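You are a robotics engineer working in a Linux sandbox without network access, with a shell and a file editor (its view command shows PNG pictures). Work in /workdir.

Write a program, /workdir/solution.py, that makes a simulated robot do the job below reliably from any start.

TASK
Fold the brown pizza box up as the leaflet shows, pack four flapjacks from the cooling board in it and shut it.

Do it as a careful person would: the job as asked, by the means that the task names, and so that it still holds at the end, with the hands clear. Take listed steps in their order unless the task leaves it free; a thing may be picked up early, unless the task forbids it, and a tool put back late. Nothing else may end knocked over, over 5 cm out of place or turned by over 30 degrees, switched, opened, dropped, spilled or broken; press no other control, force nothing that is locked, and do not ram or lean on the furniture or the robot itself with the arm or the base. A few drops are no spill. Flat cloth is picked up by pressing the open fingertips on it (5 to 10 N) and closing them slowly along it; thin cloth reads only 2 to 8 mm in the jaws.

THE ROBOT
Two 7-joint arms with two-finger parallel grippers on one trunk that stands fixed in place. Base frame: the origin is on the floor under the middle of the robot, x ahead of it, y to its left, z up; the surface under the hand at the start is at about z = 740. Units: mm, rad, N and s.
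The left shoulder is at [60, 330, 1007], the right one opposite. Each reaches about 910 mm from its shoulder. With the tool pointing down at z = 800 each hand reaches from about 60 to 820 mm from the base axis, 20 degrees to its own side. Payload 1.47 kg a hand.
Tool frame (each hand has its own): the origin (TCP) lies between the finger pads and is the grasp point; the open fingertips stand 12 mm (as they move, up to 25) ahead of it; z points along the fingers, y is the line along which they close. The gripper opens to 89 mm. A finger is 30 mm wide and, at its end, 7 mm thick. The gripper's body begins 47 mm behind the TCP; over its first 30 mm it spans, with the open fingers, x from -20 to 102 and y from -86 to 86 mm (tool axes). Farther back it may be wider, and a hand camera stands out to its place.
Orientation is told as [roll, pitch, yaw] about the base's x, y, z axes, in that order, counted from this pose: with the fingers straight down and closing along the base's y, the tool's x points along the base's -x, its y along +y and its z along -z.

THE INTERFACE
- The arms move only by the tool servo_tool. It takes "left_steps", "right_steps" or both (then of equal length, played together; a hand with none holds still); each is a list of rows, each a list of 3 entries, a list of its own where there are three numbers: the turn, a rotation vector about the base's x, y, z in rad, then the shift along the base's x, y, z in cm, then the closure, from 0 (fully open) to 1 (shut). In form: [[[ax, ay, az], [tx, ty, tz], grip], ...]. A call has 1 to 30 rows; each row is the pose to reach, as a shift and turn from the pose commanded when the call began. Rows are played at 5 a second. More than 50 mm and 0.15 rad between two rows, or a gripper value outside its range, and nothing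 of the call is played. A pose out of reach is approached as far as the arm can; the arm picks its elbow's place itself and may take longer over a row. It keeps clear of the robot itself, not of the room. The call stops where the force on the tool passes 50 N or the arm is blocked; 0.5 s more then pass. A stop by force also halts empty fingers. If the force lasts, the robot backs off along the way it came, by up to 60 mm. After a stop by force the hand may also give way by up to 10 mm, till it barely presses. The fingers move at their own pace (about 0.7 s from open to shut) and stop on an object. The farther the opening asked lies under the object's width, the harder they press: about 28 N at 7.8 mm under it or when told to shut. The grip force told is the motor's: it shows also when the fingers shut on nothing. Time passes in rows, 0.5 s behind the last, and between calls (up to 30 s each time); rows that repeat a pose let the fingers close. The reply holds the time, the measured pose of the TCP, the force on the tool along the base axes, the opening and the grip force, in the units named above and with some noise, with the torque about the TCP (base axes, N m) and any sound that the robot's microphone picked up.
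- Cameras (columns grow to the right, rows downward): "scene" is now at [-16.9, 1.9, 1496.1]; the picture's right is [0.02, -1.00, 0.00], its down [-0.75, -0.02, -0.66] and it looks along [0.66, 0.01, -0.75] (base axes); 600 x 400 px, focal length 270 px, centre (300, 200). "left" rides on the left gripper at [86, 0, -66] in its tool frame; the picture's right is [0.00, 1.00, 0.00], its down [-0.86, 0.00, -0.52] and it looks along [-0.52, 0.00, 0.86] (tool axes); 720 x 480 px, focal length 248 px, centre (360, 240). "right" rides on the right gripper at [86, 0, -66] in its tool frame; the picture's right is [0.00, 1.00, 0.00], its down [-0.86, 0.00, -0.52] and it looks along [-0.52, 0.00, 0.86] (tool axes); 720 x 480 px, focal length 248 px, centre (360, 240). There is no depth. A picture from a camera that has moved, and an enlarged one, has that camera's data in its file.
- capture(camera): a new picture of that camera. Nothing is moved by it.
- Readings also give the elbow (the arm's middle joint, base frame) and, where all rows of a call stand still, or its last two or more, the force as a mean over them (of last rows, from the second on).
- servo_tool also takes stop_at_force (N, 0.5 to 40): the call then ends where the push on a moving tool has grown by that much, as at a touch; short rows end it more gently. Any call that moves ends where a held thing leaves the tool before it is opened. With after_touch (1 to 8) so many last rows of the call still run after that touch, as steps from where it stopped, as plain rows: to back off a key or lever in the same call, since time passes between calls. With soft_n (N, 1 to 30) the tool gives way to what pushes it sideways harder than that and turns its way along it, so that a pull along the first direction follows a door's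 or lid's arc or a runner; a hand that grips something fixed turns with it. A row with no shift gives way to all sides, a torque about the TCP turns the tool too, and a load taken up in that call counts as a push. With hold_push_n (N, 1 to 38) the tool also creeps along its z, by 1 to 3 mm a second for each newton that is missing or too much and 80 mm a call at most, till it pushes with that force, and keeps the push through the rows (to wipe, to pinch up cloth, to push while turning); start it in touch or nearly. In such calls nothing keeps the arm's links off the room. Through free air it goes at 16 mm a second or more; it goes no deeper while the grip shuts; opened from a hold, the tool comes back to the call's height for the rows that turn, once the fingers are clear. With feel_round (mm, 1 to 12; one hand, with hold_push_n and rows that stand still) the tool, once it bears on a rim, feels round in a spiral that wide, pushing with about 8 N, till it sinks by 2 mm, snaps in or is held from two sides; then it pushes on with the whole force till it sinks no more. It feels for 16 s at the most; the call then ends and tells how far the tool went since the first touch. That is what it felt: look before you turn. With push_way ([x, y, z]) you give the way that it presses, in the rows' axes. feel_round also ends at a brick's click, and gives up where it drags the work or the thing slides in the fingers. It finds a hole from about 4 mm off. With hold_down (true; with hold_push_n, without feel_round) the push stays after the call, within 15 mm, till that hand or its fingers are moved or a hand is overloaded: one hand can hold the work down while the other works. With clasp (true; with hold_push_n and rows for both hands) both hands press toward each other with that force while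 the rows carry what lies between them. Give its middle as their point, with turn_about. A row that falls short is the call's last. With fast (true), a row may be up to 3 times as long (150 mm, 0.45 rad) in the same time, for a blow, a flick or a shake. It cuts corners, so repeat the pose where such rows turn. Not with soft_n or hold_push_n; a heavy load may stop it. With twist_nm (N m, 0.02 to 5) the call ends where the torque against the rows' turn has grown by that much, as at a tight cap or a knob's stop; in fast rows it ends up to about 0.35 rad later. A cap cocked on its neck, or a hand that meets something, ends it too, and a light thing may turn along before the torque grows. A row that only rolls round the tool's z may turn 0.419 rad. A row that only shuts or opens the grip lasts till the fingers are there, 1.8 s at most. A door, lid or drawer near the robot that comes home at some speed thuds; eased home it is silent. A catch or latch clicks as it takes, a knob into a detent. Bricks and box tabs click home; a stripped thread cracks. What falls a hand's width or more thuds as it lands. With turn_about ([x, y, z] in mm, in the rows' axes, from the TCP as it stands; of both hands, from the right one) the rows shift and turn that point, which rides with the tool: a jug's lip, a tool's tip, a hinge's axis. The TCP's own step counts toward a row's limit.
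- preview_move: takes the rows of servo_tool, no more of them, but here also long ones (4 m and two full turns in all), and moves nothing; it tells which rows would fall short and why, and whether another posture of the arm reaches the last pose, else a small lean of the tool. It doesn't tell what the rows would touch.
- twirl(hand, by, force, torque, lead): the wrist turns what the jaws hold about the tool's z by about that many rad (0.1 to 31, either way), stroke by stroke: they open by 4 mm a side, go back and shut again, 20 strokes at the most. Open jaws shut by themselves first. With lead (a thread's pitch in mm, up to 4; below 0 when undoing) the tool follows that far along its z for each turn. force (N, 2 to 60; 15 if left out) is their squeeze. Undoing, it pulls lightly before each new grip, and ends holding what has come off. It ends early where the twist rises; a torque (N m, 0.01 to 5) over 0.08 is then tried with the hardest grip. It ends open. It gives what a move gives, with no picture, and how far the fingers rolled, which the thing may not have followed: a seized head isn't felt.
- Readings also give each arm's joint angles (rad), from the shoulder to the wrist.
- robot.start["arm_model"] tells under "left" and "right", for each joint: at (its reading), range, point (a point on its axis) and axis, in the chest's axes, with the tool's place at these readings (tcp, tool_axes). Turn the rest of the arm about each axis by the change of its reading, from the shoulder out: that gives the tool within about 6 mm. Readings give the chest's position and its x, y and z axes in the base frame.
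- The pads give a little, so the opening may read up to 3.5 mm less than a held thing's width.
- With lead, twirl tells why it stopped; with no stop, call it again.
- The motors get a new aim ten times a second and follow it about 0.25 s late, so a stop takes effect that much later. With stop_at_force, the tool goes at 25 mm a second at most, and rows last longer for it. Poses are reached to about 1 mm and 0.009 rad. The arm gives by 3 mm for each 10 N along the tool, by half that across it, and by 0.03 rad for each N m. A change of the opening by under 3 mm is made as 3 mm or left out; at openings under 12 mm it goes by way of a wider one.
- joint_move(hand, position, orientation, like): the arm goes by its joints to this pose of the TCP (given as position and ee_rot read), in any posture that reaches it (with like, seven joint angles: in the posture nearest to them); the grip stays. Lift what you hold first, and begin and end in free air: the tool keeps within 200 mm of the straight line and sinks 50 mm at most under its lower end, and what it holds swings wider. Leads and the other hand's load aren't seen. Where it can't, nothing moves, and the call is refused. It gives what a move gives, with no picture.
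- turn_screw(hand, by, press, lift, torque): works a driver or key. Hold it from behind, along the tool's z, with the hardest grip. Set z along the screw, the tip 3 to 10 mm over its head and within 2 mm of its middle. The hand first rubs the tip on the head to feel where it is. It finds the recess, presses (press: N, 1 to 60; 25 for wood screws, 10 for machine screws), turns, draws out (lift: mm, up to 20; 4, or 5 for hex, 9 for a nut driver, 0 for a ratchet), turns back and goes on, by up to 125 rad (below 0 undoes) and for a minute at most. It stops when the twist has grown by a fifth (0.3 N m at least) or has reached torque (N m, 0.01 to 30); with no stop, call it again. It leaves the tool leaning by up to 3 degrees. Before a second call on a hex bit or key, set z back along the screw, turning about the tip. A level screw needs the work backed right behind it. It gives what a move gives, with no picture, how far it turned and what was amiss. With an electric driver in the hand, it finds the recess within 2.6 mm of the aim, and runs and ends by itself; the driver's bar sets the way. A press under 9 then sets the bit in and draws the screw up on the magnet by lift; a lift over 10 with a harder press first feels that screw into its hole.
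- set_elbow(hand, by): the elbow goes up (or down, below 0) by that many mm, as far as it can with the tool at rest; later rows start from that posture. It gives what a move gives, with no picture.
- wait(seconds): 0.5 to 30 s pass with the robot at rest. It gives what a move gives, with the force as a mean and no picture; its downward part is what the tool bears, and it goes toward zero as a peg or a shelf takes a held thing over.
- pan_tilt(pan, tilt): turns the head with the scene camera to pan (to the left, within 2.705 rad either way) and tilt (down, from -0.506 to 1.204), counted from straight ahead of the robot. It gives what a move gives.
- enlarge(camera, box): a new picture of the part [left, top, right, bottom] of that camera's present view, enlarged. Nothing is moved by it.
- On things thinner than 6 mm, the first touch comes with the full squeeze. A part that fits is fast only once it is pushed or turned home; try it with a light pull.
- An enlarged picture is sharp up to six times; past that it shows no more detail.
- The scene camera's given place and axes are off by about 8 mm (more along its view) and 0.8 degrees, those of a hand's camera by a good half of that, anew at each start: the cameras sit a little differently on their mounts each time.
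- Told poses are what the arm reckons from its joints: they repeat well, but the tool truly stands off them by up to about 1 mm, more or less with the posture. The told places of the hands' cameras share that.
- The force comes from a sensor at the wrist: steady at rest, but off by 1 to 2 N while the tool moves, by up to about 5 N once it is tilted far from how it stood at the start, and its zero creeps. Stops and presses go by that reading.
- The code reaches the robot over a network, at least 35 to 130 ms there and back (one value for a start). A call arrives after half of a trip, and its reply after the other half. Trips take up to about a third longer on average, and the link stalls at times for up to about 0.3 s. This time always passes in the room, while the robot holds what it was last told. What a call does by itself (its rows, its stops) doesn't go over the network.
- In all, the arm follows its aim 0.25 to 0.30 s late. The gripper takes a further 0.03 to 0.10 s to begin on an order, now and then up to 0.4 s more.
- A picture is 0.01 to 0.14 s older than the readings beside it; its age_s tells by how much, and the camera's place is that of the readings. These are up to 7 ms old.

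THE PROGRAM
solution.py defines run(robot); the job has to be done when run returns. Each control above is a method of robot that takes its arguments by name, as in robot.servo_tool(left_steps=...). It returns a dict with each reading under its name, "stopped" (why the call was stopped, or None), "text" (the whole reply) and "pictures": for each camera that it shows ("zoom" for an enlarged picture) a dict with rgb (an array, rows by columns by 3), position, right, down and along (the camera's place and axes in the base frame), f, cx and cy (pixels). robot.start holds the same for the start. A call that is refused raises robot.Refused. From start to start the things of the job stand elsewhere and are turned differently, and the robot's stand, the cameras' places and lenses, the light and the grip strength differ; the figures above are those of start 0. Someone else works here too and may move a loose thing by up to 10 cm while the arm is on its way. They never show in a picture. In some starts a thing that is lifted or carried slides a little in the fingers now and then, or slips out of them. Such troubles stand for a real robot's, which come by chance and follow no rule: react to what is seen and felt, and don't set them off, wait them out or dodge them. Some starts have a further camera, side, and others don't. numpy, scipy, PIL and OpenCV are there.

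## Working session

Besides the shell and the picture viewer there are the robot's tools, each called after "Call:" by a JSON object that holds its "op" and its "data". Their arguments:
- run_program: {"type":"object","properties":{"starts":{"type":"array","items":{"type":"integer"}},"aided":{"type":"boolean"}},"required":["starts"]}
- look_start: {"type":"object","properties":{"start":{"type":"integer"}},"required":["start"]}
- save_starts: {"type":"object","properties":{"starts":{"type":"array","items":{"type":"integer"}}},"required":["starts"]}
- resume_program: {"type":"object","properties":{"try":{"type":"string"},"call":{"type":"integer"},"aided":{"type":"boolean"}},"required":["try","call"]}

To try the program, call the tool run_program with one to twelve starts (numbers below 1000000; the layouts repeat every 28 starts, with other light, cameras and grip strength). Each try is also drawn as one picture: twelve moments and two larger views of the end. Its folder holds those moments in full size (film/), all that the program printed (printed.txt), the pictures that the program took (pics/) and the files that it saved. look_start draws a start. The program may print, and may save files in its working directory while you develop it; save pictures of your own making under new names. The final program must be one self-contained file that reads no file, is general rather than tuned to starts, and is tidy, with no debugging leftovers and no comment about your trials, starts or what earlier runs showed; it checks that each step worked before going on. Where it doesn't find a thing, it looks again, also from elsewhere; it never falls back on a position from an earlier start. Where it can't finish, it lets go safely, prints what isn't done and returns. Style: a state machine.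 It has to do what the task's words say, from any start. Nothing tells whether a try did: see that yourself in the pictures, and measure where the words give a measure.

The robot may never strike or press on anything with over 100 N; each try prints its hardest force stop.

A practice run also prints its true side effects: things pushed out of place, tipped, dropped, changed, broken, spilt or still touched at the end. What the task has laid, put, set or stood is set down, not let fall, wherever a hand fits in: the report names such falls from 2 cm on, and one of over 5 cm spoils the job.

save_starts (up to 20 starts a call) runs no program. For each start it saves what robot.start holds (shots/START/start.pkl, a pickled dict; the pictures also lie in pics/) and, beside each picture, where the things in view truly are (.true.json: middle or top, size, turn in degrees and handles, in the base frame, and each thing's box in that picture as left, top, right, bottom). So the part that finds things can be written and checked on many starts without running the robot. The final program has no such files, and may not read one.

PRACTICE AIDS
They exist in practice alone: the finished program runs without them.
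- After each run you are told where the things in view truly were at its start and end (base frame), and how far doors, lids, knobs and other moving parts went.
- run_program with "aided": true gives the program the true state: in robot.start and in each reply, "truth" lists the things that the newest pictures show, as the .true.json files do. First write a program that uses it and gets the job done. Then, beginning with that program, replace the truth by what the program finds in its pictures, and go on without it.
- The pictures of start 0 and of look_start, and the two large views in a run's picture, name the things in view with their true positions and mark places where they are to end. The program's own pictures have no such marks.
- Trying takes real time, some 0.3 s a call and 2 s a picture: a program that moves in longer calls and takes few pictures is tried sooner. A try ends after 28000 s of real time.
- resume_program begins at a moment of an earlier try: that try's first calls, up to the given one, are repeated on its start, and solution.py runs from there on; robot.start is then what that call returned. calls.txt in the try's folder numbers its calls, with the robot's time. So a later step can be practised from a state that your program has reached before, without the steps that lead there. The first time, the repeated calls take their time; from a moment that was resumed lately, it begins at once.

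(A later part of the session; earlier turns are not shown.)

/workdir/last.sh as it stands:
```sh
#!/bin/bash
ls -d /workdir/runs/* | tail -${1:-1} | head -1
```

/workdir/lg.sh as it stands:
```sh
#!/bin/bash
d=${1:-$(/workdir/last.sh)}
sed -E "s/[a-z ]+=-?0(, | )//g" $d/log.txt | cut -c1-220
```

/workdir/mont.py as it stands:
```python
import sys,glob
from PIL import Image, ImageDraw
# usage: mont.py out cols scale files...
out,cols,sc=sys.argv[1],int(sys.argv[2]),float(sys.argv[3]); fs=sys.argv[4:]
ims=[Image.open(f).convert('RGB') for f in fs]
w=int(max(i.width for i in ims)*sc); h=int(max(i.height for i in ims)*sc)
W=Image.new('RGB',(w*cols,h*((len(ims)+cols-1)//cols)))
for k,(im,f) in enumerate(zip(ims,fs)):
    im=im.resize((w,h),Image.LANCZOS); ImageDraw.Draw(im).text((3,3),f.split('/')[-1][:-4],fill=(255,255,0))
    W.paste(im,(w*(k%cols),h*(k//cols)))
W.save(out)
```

Call:
{"op": "resume_program", "data": {"try": "029_start15", "call": 78, "aided": true}}

```text
start 15: the program ran to its end; ended at 174 s after 19 calls; force stops 1, the hardest at 50 N; side effects: bake box is still touched; bake box inner is still touched; picture: runs/030_start15/film.png
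truly, at the start (base frame, mm): brown pizza box middle [583.0, -182.0, 741.0], turned 177.0 degrees; flapjack middle [599.0, 164.0, 759.0], turned 126.0 degrees; brown pizza box inside top [583.0, -184.0, 743.0], turned 177.0 degrees; flapjack middle [733.0, 242.0, 759.0], turned 123.0 degrees; flapjack middle [545.0, 105.0, 759.0], turned 119.0 degrees; flapjack middle [678.0, 182.0, 759.0], turned 116.0 degrees; cooling board middle [639.0, 174.0, 745.0], turned 120.0 degrees; brown pizza box right side middle [477.0, -177.0, 741.0], turned to -0.0 degrees (shut 90.0, open 0.0); brown pizza box right back ear middle [473.0, -277.0, 741.0], turned to 0.0 degrees (shut 90.0, open 0.0); brown pizza box right front ear middle [483.0, -75.0, 741.0], turned to -0.0 degrees (shut 90.0, open 0.0); brown pizza box back wall middle [578.0, -283.0, 741.0], turned to -0.0 degrees (shut 90.0, open 0.0); brown pizza box inner wall middle [591.0, -28.0, 741.0], turned to 0.0 degrees (shut 90.0, open 0.0); brown pizza box right lid wing middle [478.0, -377.0, 741.0], turned to 0.0 degrees (shut 90.0, open 0.0); brown pizza box front wall middle [588.0, -82.0, 741.0], turned to -0.0 degrees (shut 90.0, open 0.0); brown pizza box wall top middle [589.0, -54.0, 741.0], turned to -0.0 degrees (shut 90.0, open 0.0); brown pizza box lid middle [573.0, -379.0, 741.0], turned to 0.0 degrees (shut 90.0, open 0.0)
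truly, at the end (base frame, mm): brown pizza box middle [587.0, -182.0, 741.0], turned 178.0 degrees; flapjack middle [599.0, 164.0, 759.0], turned 126.0 degrees; brown pizza box inside top [587.0, -184.0, 743.0], turned 178.0 degrees; flapjack middle [733.0, 242.0, 759.0], turned 123.0 degrees; flapjack middle [545.0, 105.0, 759.0], turned 119.0 degrees; flapjack middle [678.0, 182.0, 759.0], turned 116.0 degrees; brown pizza box wall top middle [589.0, -106.0, 793.0], turned to 25.7 degrees (shut 90.0, open 0.0); brown pizza box inner wall middle [589.0, -123.0, 777.0], turned to 116.1 degrees (shut 90.0, open 0.0); brown pizza box front wall middle [589.0, -105.0, 766.0], turned to 89.5 degrees (shut 90.0, open 0.0); brown pizza box left front ear middle [644.0, -110.0, 768.0], turned to 89.5 degrees (shut 90.0, open 0.0); brown pizza box right front ear middle [534.0, -107.0, 768.0], turned to 89.5 degrees (shut 90.0, open 0.0); brown pizza box back wall middle [584.0, -283.0, 742.0], turned to 0.0 degrees (shut 90.0, open 0.0); brown pizza box right back ear middle [528.0, -258.0, 768.0], turned to 81.1 degrees (shut 90.0, open 0.0); brown pizza box left back ear middle [642.0, -261.0, 768.0], turned to 80.9 degrees (shut 90.0, open 0.0); brown pizza box right side middle [503.0, -179.0, 766.0], turned to 84.7 degrees (shut 90.0, open 0.0); brown pizza box left side middle [671.0, -184.0, 766.0], turned to 84.7 degrees (shut 90.0, open 0.0)
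truly, parts that move: brown pizza box right side turns from 90 (shut) to 0 (open) degrees: -0 at the start, -0 to 144.7 on the way, 84.7 at the end; brown pizza box right back ear turns from 90 (shut) to 0 (open) degrees: 0 at the start, -23.8 to 144.6 on the way, 81.1 at the end; brown pizza box right front ear turns from 90 (shut) to 0 (open) degrees: -0 at the start, -23.8 to 143.8 on the way, 89.5 at the end; brown pizza box back wall turns from 90 (shut) to 0 (open) degrees: -0 at the start, -0 to -0 on the way, 0 at the end; brown pizza box inner wall turns from 90 (shut) to 0 (open) degrees: 0 at the start, 0 to 118.7 on the way, 116.1 at the end; brown pizza box right lid wing turns from 90 (shut) to 0 (open) degrees: 0 at the start, 0 to 0 on the way, 0 at the end; brown pizza box front wall turns from 90 (shut) to 0 (open) degrees: -0 at the start, -0.1 to 89.7 on the way, 89.5 at the end; brown pizza box wall top turns from 90 (shut) to 0 (open) degrees: -0 at the start, -0 to 25.7 on the way, 25.7 at the end
```

```bash
cd /workdir; d=$(./last.sh); ./lg.sh | sed -E 's/(left|right) back ear=8[01],? ?//g'; python3 mont.py pics/z.png 3 0.75 $d/pics/*zoom.png; tail -1 $d/calls.txt
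```

```text
     inner wall=73, front wall=38, wall top=3, left front ear=80, right front ear=81,right side=83, left side=81 | [587.0, -182.0, 741.0] 178.0 0
80 t=163 tip [ -1.  -56.6  68.2] w 88.9 F [-0.2 -3.2 -1.1] other [ 1.7  4.7 36.3]
     inner wall=64, wall top=2, front wall=76,left front ear=86, right front ear=86, right side=80, left side=79 | [587.0, -182.0, 741.0] 178.0 0
25 t=165 tip [ -0.8 -64.8  53.7] w 50.8 F [-0.8 -1.6  1. ] other [ 1.5  4.8 36.2]
     wall top=2, inner wall=70, front wall=83,left front ear=88, right front ear=88, right side=80, left side=78 | [587.0, -182.0, 741.0] 178.0 0
(0,) t=167 tip [ -1.1 -62.1  42.4] w 46.0 F [ 0.8 -1.2  2. ] other [ 1.   4.5 36.1]
     wall top=5, inner wall=91, front wall=83, left front ear=88,right front ear=88, right side=80, left side=78 | [587.0, -182.0, 741.0] 178.0 0
off [0.8 0.  0.3]
  (left) stopped in row 3 (left hand): the held thing left the tool; the commanded pose is now the measured one
  (left) stopped in row 1 (left hand): the held thing left the tool; the commanded pose is now the measured one
(-20,) t=170 tip [  0.5 -62.4  34.9] w 39.6 F [-1.8  0.8  1.5] other [ 1.5  4.4 35.9]
     wall top=7, inner wall=104, front wall=89, left front ear=89, right front ear=89,right side=81, left side=81 | [587.0, -182.0, 741.0] 178.0 0
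off [ 0.2 -0.1 -0.4]
(-40,) t=172 tip [  0.2 -62.9  33.2] w 32.8 F [ 1.6 -0.3 10.8] other [ 1.2  4.  35.7]
     wall top=10, inner wall=111, front wall=90, left front ear=90, right front ear=90,right side=82, left side=82 | [587.0, -182.0, 741.0] 178.0 0
off [-0.1 -1.8 -5.4]
(-60,) t=173 tip [  0.3 -64.5  30.1] w 28.8 F [ 4.7  0.3 21.3] other [ 1.   4.  35.4]
     wall top=18, inner wall=114, front wall=90, left front ear=90, right front ear=90,right side=84, left side=84 | [587.0, -182.0, 741.0] 178.0 0
off [ -0.3  -3.9 -11.7]
(-70,) t=174 tip [  0.1 -66.   26.5] w 25.5 F [ 6.2  2.1 26.9] other [ 0.8  3.9 35.2]
     wall top=26, inner wall=116, front wall=90, left front ear=90, right front ear=90,right side=85, left side=85 | [587.0, -182.0, 741.0] 178.0 0
97 174.2 s enlarge
```

View /workdir/pics/z.png

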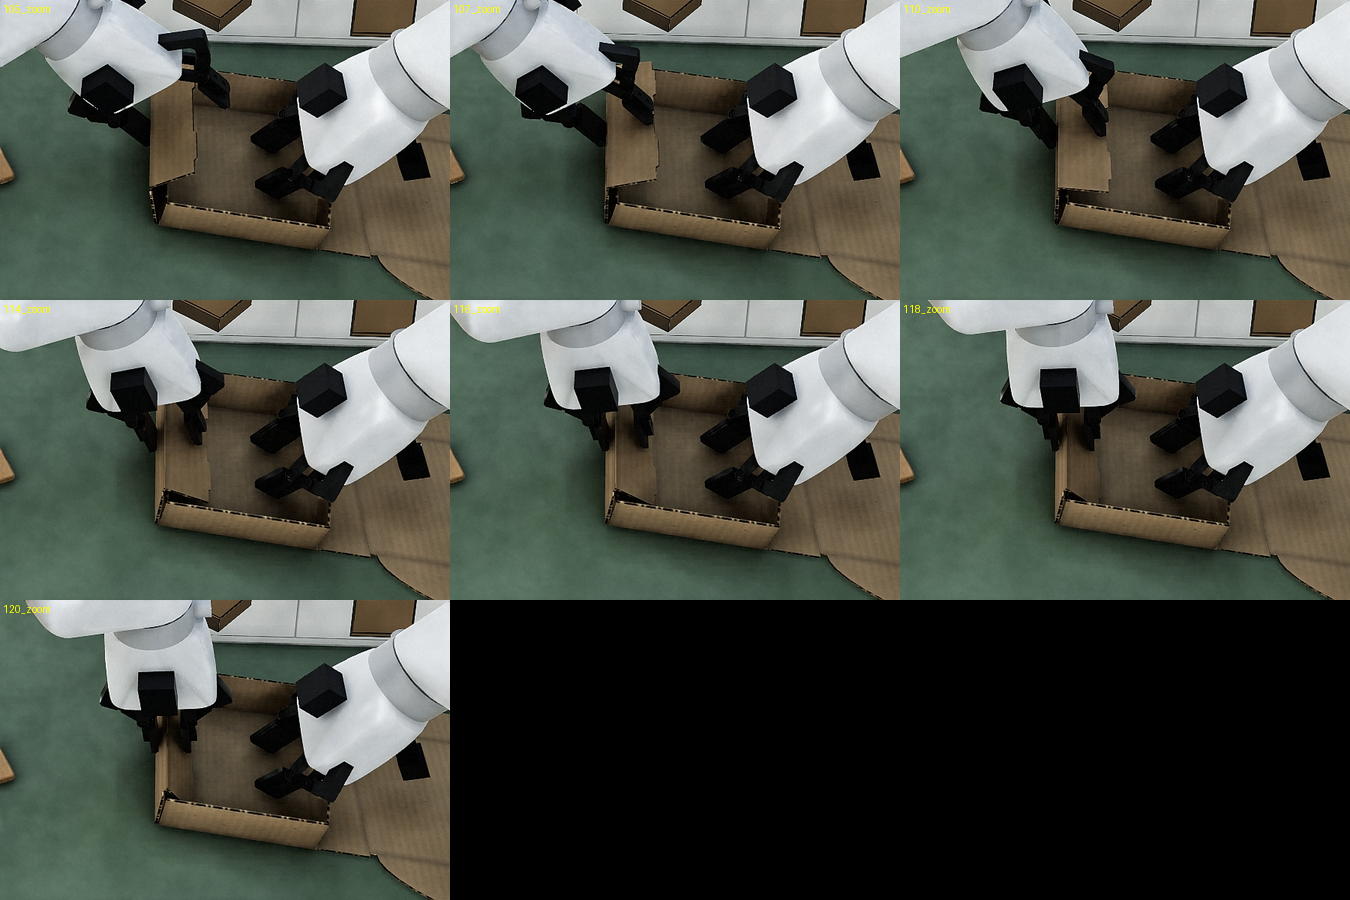

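```bash
cd /workdir; ls; cat dev/lib.py
```

```text
dev
geom.py
last.sh
lg.sh
log.txt
mk.sh
mont.py
ortho.py
pics
runs
shots
solution.py
start0
summ.py
topd.py
import json, math
import numpy as np
from scipy.spatial.transform import Rotation as Rot
R0 = np.diag([-1.0, 1.0, -1.0])
def rx(d): return Rot.from_euler('x', d, degrees=True).as_matrix()
def ry(d): return Rot.from_euler('y', d, degrees=True).as_matrix()
def rz(d): return Rot.from_euler('z', d, degrees=True).as_matrix()
def V(*a): return np.array(a, float)
def rotv(v): return Rot.from_rotvec(v).as_matrix()
def logr(R): return Rot.from_matrix(R).as_rotvec()
def gw(w): return float(np.clip(1 - w / 88.8, 0, 1))
np.set_printoptions(precision=1, suppress=True, linewidth=200)
class Bot:
    def __init__(s, robot):
        s.r = robot; s.last = robot.start
        s.cmd = {}
        for h in ('left', 'right'):
            p, R = s.meas(h)
            s.cmd[h] = [p, R, gw(s.last[h + '_width']) if s.last[h + '_width'] > 1.5 else 1.0]
        s.parts = {}
        s.note(s.last)
    def note(s, r):
        for t in r.get('truth') or []:
            if t['name'] != 'flapjack': s.parts[t['name'].replace('brown pizza box', '').strip() or 'box'] = dict(t, t=s.last['time_s'])
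    def meas(s, h):
        return np.array(s.last[h + '_position'], float), Rot.from_euler('xyz', s.last[h + '_ee_rot']).as_matrix() @ R0
    def F(s, h): return np.array(s.last[h + '_force'], float)
    def path(s, h, wps, v, w):
        p, R, g = s.cmd[h]; out = []
        for wp in wps:
            p1 = p if wp[0] is None else np.array(wp[0], float)
            R1 = R if len(wp) < 2 or wp[1] is None else wp[1]
            g1 = g if len(wp) < 3 or wp[2] is None else wp[2]
            rv = logr(R1 @ R.T)
            n = max(1, int(np.ceil(max(np.linalg.norm(p1 - p) / v, np.linalg.norm(rv) / w) - 1e-6)))
            for i in range(1, n + 1):
                out.append((p + (p1 - p) * i / n, rotv(rv * i / n) @ R, g1))
            p, R, g = p1, R1, g1
        return out
    def go(s, left=None, right=None, v=40, w=0.13, **kw):
        P = {h: s.path(h, x, v, w) for h, x in (('left', left), ('right', right)) if x}
        n = max(len(x) for x in P.values())
        for h in P: P[h] += [P[h][-1]] * (n - len(P[h]))
        k = 0
        while k < n:
            a = {}
            for h in P:
                p, R, g = s.cmd[h]
                a[h + '_steps'] = [[logr(R1 @ R.T).tolist(), ((p1 - p) / 10).tolist(), float(g1)] for p1, R1, g1 in P[h][k:k + 30]]
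            s.last = s.r.servo_tool(**a, **kw)
            st = s.last['stopped']
            for h in P:
                s.cmd[h] = list(P[h][k:k + 30][-1])
                p, R = s.meas(h)
                if st or 'hold_push_n' in kw or 'soft_n' in kw:
                    s.cmd[h][0] = p
                    if st or 'soft_n' in kw: s.cmd[h][1] = R
                elif h + ' hand out of reach' in s.last['text']:
                    print('  off', h, p, s.cmd[h][0], s.extra()); raise SystemExit
            if st and 'held thing left' in st and not getattr(s, 'carry', False):
                print('  (left)', st)
                rest = {h: P[h][k:] for h in P}
                j = min(int(np.argmin([np.linalg.norm(x[0] - s.cmd[h][0]) for x in rest[h][:int(st.split()[3]) + 1]])) for h in P)
                return s.go(**{h: rest[h][min(j + 1, len(rest[h]) - 1):] for h in P}, v=v, w=w, **kw)
            if st:
                if 'stop_at_force' not in kw: print('  stopped:', st)
                break
            e = s.extra()
            if e: print('  ', e)
            k += 30
        return s.last
    def extra(s):
        return ' | '.join(l for l in s.last['text'].split('\n') if not l.startswith(('time_s', 'left_', 'right_', 'chest', 'head pan', 'left joints', 'right joints', 'stops so far')))
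    def show(s, tag='', hands=('left', 'right')):
        print(tag, 't=%.1f' % s.last['time_s'], *[f"{h[0]}: p{s.meas(h)[0]} F{s.F(h)} w{s.last[h+'_width']}" for h in hands])
    def cap(s, cam):
        r = s.r.capture(camera=cam); s.note(r); return r['pictures'][cam]
    def zoom(s, cam, box):
        r = s.r.enlarge(camera=cam, box=[float(x) for x in box]); s.note(r); s.zr = r; return r['pictures']['zoom']
def proj(c, P):
    d = np.asarray(P, float) - c['position']
    z = d @ c['along']
    return np.stack([c['cx'] + c['f'] * (d @ c['right']) / z, c['cy'] + c['f'] * (d @ c['down']) / z], -1)
def boxframe(b):
    t = b.parts['box']; R = rz(t['yaw']); c = V(t['centre'][0], t['centre'][1], 740)
    return (lambda x, y, z=0: c + R @ V(x, y, z)), R
class Arm:
    def __init__(s, m):
        s.q0 = np.array(m['at']); s.pt = np.array(m['point']); s.ax = np.array(m['axis'])
        s.ax /= np.linalg.norm(s.ax, axis=1)[:, None]
        s.lo, s.hi = np.array(m['range']).T
        s.tcp = np.array(m['tcp']); s.R = np.array(m['tool_axes']).T
    def fk(s, q):
        R = np.eye(3); t = V(0, 0, 1007); pts = []; axs = []
        Rs = Rot.from_rotvec(s.ax * (q - s.q0)[:, None]).as_matrix()
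        for i in range(7):
            pts.append(R @ s.pt[i] + t); axs.append(R @ s.ax[i])
            t = t + R @ (s.pt[i] - Rs[i] @ s.pt[i]); R = R @ Rs[i]
        return R @ s.tcp + t, R @ s.R, np.array(pts), np.array(axs)
    def ik(s, p, R, q, pref=None, it=60):
        q = np.array(q, float)
        for k in range(it):
            pp, RR, pts, axs = s.fk(q)
            e = np.r_[(p - pp) / 300, logr(R @ RR.T)]
            J = np.vstack([np.cross(axs, pp - pts).T / 300, axs.T])
            Ji = J.T @ np.linalg.inv(J @ J.T + 1e-3 * np.eye(6))
            dq = Ji @ e
            if pref is not None and k < it - 10:
                dq += (np.eye(7) - Ji @ J) @ (0.3 * V(1, 1, 1, 0, 0.5, 0, 0) * (pref - q))
            elif np.linalg.norm(e) < 1e-4: break
            q = q + dq * min(1, 0.4 / (np.abs(dq).max() + 1e-9))
            q[:6] = np.clip(q[:6], s.lo[:6], s.hi[:6])
        q[6] = (q[6] + np.pi) % (2 * np.pi) - np.pi
        return q, np.linalg.norm(e)
PREF = V(-0.6, 0.7, 1.2, 1.7, -0.6, 1.2, 0)
def tool(cam, lean_dir=0, lean=0):
    ax = V(-math.sin(math.radians(lean_dir)), math.cos(math.radians(lean_dir)), 0)
    return rotv(ax * math.radians(lean)) @ rz(cam - 180) @ R0
def jm(b, h, p, R):
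    q, e = Arm(b.r.start['arm_model'][h] if 'arm_model' in b.r.start else ARM[h]).ik(p, R, PREF, PREF)
    b.last = b.r.joint_move(hand=h, position=list(map(float, p)), orientation=Rot.from_matrix(R @ R0.T).as_euler('xyz').tolist(), like=q.tolist())
    b.cmd[h][0], b.cmd[h][1] = np.array(p, float), R
    print('jm', h, np.round(q, 2).tolist(), round(e, 3), b.last[h + '_joint angles'], b.extra())
def ang(b, cam='scene', zoom=None):
    b.seen = {}
    r = b.r.capture(camera=cam); b.note(r)
    s = ' '.join(f"{t['name'][16:]}={t['now']:.0f}" for t in r['truth'] if 'now' in t)
    t = b.parts['box']; print('   ', s, '| box', t['centre'], t['yaw'], t['tilt'])
    if zoom:
        c = r['pictures'][cam]; u = proj(c, V(*t['centre']) + V(0, 0, 20)); k = zoom
        b.zoom(cam, [u[0] - k, u[1] - k / 1.5, u[0] + k, u[1] + k / 1.5])
ARM = {'left': {'at': [0.64769, -0.39898, -0.27192, 2.13314, -0.10612, 1.39574, -2.72638], 'range': [[-3.05433, 3.05433], [-2.02458, 2.05949], [-3.05433, 3.05433], [-0.05236, 3.15905], [-3.05433, 3.05433], [-1.65806, 3.10669], [-3.05433, 3.05433]], 'point': [[60.0, 330.0, 0.0], [60.0, 330.0, 0.0], [-30.8, 398.7, 270.0], [14.9, 381.8, 289.6], [339.2, 248.0, 305.6], [339.2, 248.0, 305.6], [408.7, 217.4, 208.6]], 'axis': [[0.0, 0.0, -1.0], [0.6033, 0.7975, 0.0], [0.3098, -0.2343, -0.9215], [0.3837, 0.9176, -0.1044], [-0.9011, 0.3967, 0.1748], [0.4029, 0.9152, 0.0], [0.0007, -0.0003, 1.0]], 'slides': [False, False, False, False, False, False, False], 'tcp': [408.6, 217.5, 58.8], 'tool_axes': [[-1.0, -0.0006, 0.0007], [-0.0006, 1.0, 0.0003], [-0.0007, 0.0003, -1.0]]}, 'right': {'at': [1.45421, -0.32812, -0.89099, 2.10085, -0.26599, 1.2617, -2.46877], 'range': [[-3.05433, 3.05433], [-2.02458, 2.05949], [-3.05433, 3.05433], [-0.05236, 3.15905], [-3.05433, 3.05433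], [-1.65806, 3.10669], [-3.05433, 3.05433]], 'point': [[60.0, -330.0, 0.0], [60.0, -330.0, 0.0], [49.0, -423.8, 277.4], [93.2, -397.5, 288.0], [378.9, -196.0, 255.2], [378.9, -196.0, 255.2], [438.4, -148.6, 158.2]], 'axis': [[0.0, 0.0, 1.0], [-0.9932, 0.1163, 0.0], [-0.0375, -0.3201, 0.9466], [-0.5387, 0.8043, 0.2507], [0.7451, 0.5937, -0.3038], [-0.6231, 0.7821, 0.0002], [0.0003, 0.0005, -1.0]], 'slides': [False, False, False, False, False, False, False], 'tcp': [438.4, -148.5, 8.4], 'tool_axes': [[-1.0, 0.0002, -0.0003], [0.0002, 1.0, 0.0005], [0.0003, 0.0005, -1.0]]}}
import builtins
_LOG = open('log.txt', 'w')
def print(*a): builtins.print(*a, file=_LOG, flush=True)
def reach(w):
    return float(np.interp(w, [0, 18, 44.8, 70, 88.8], [24.5, 25.0, 23.4, 18.7, 12.4]))
def fing(p, R, w, side):
    """TCP that puts the inner tip edge of finger side (+-1 along tool y) at p."""
    return p - R @ V(0, side * w / 2, reach(w))
def angs(b, keys, cam='scene', zoom=None):
    r = b.r.capture(camera=cam); b.note(r); t = b.parts['box']
    seen = {x['name'][16:]: x['now'] for x in r['truth'] if 'now' in x}
    print('      ', {k: seen.get(k) for k in keys} if keys else seen, t['centre'], t['yaw'], t['tilt'])
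    if zoom:
        c = r['pictures'][cam]; u = proj(c, V(*t['centre']) + V(0, 0, 20)); k = zoom
        b.zoom(cam, [u[0] - k, u[1] - k / 1.5, u[0] + k, u[1] + k / 1.5])
def hold(b, h, n):
    b.go(**{h: [(None,)] * 8}, hold_push_n=n, hold_down=True, push_way=[0, 0, -1])
    for k in range(2):
        F = b.F(h) * V(1, 1, 0)
        b.go(**{h: [(b.cmd[h][0] + F * 0.3,)] * 3}, hold_push_n=n, hold_down=True, push_way=[0, 0, -1]); b.show('hold', [h])
```

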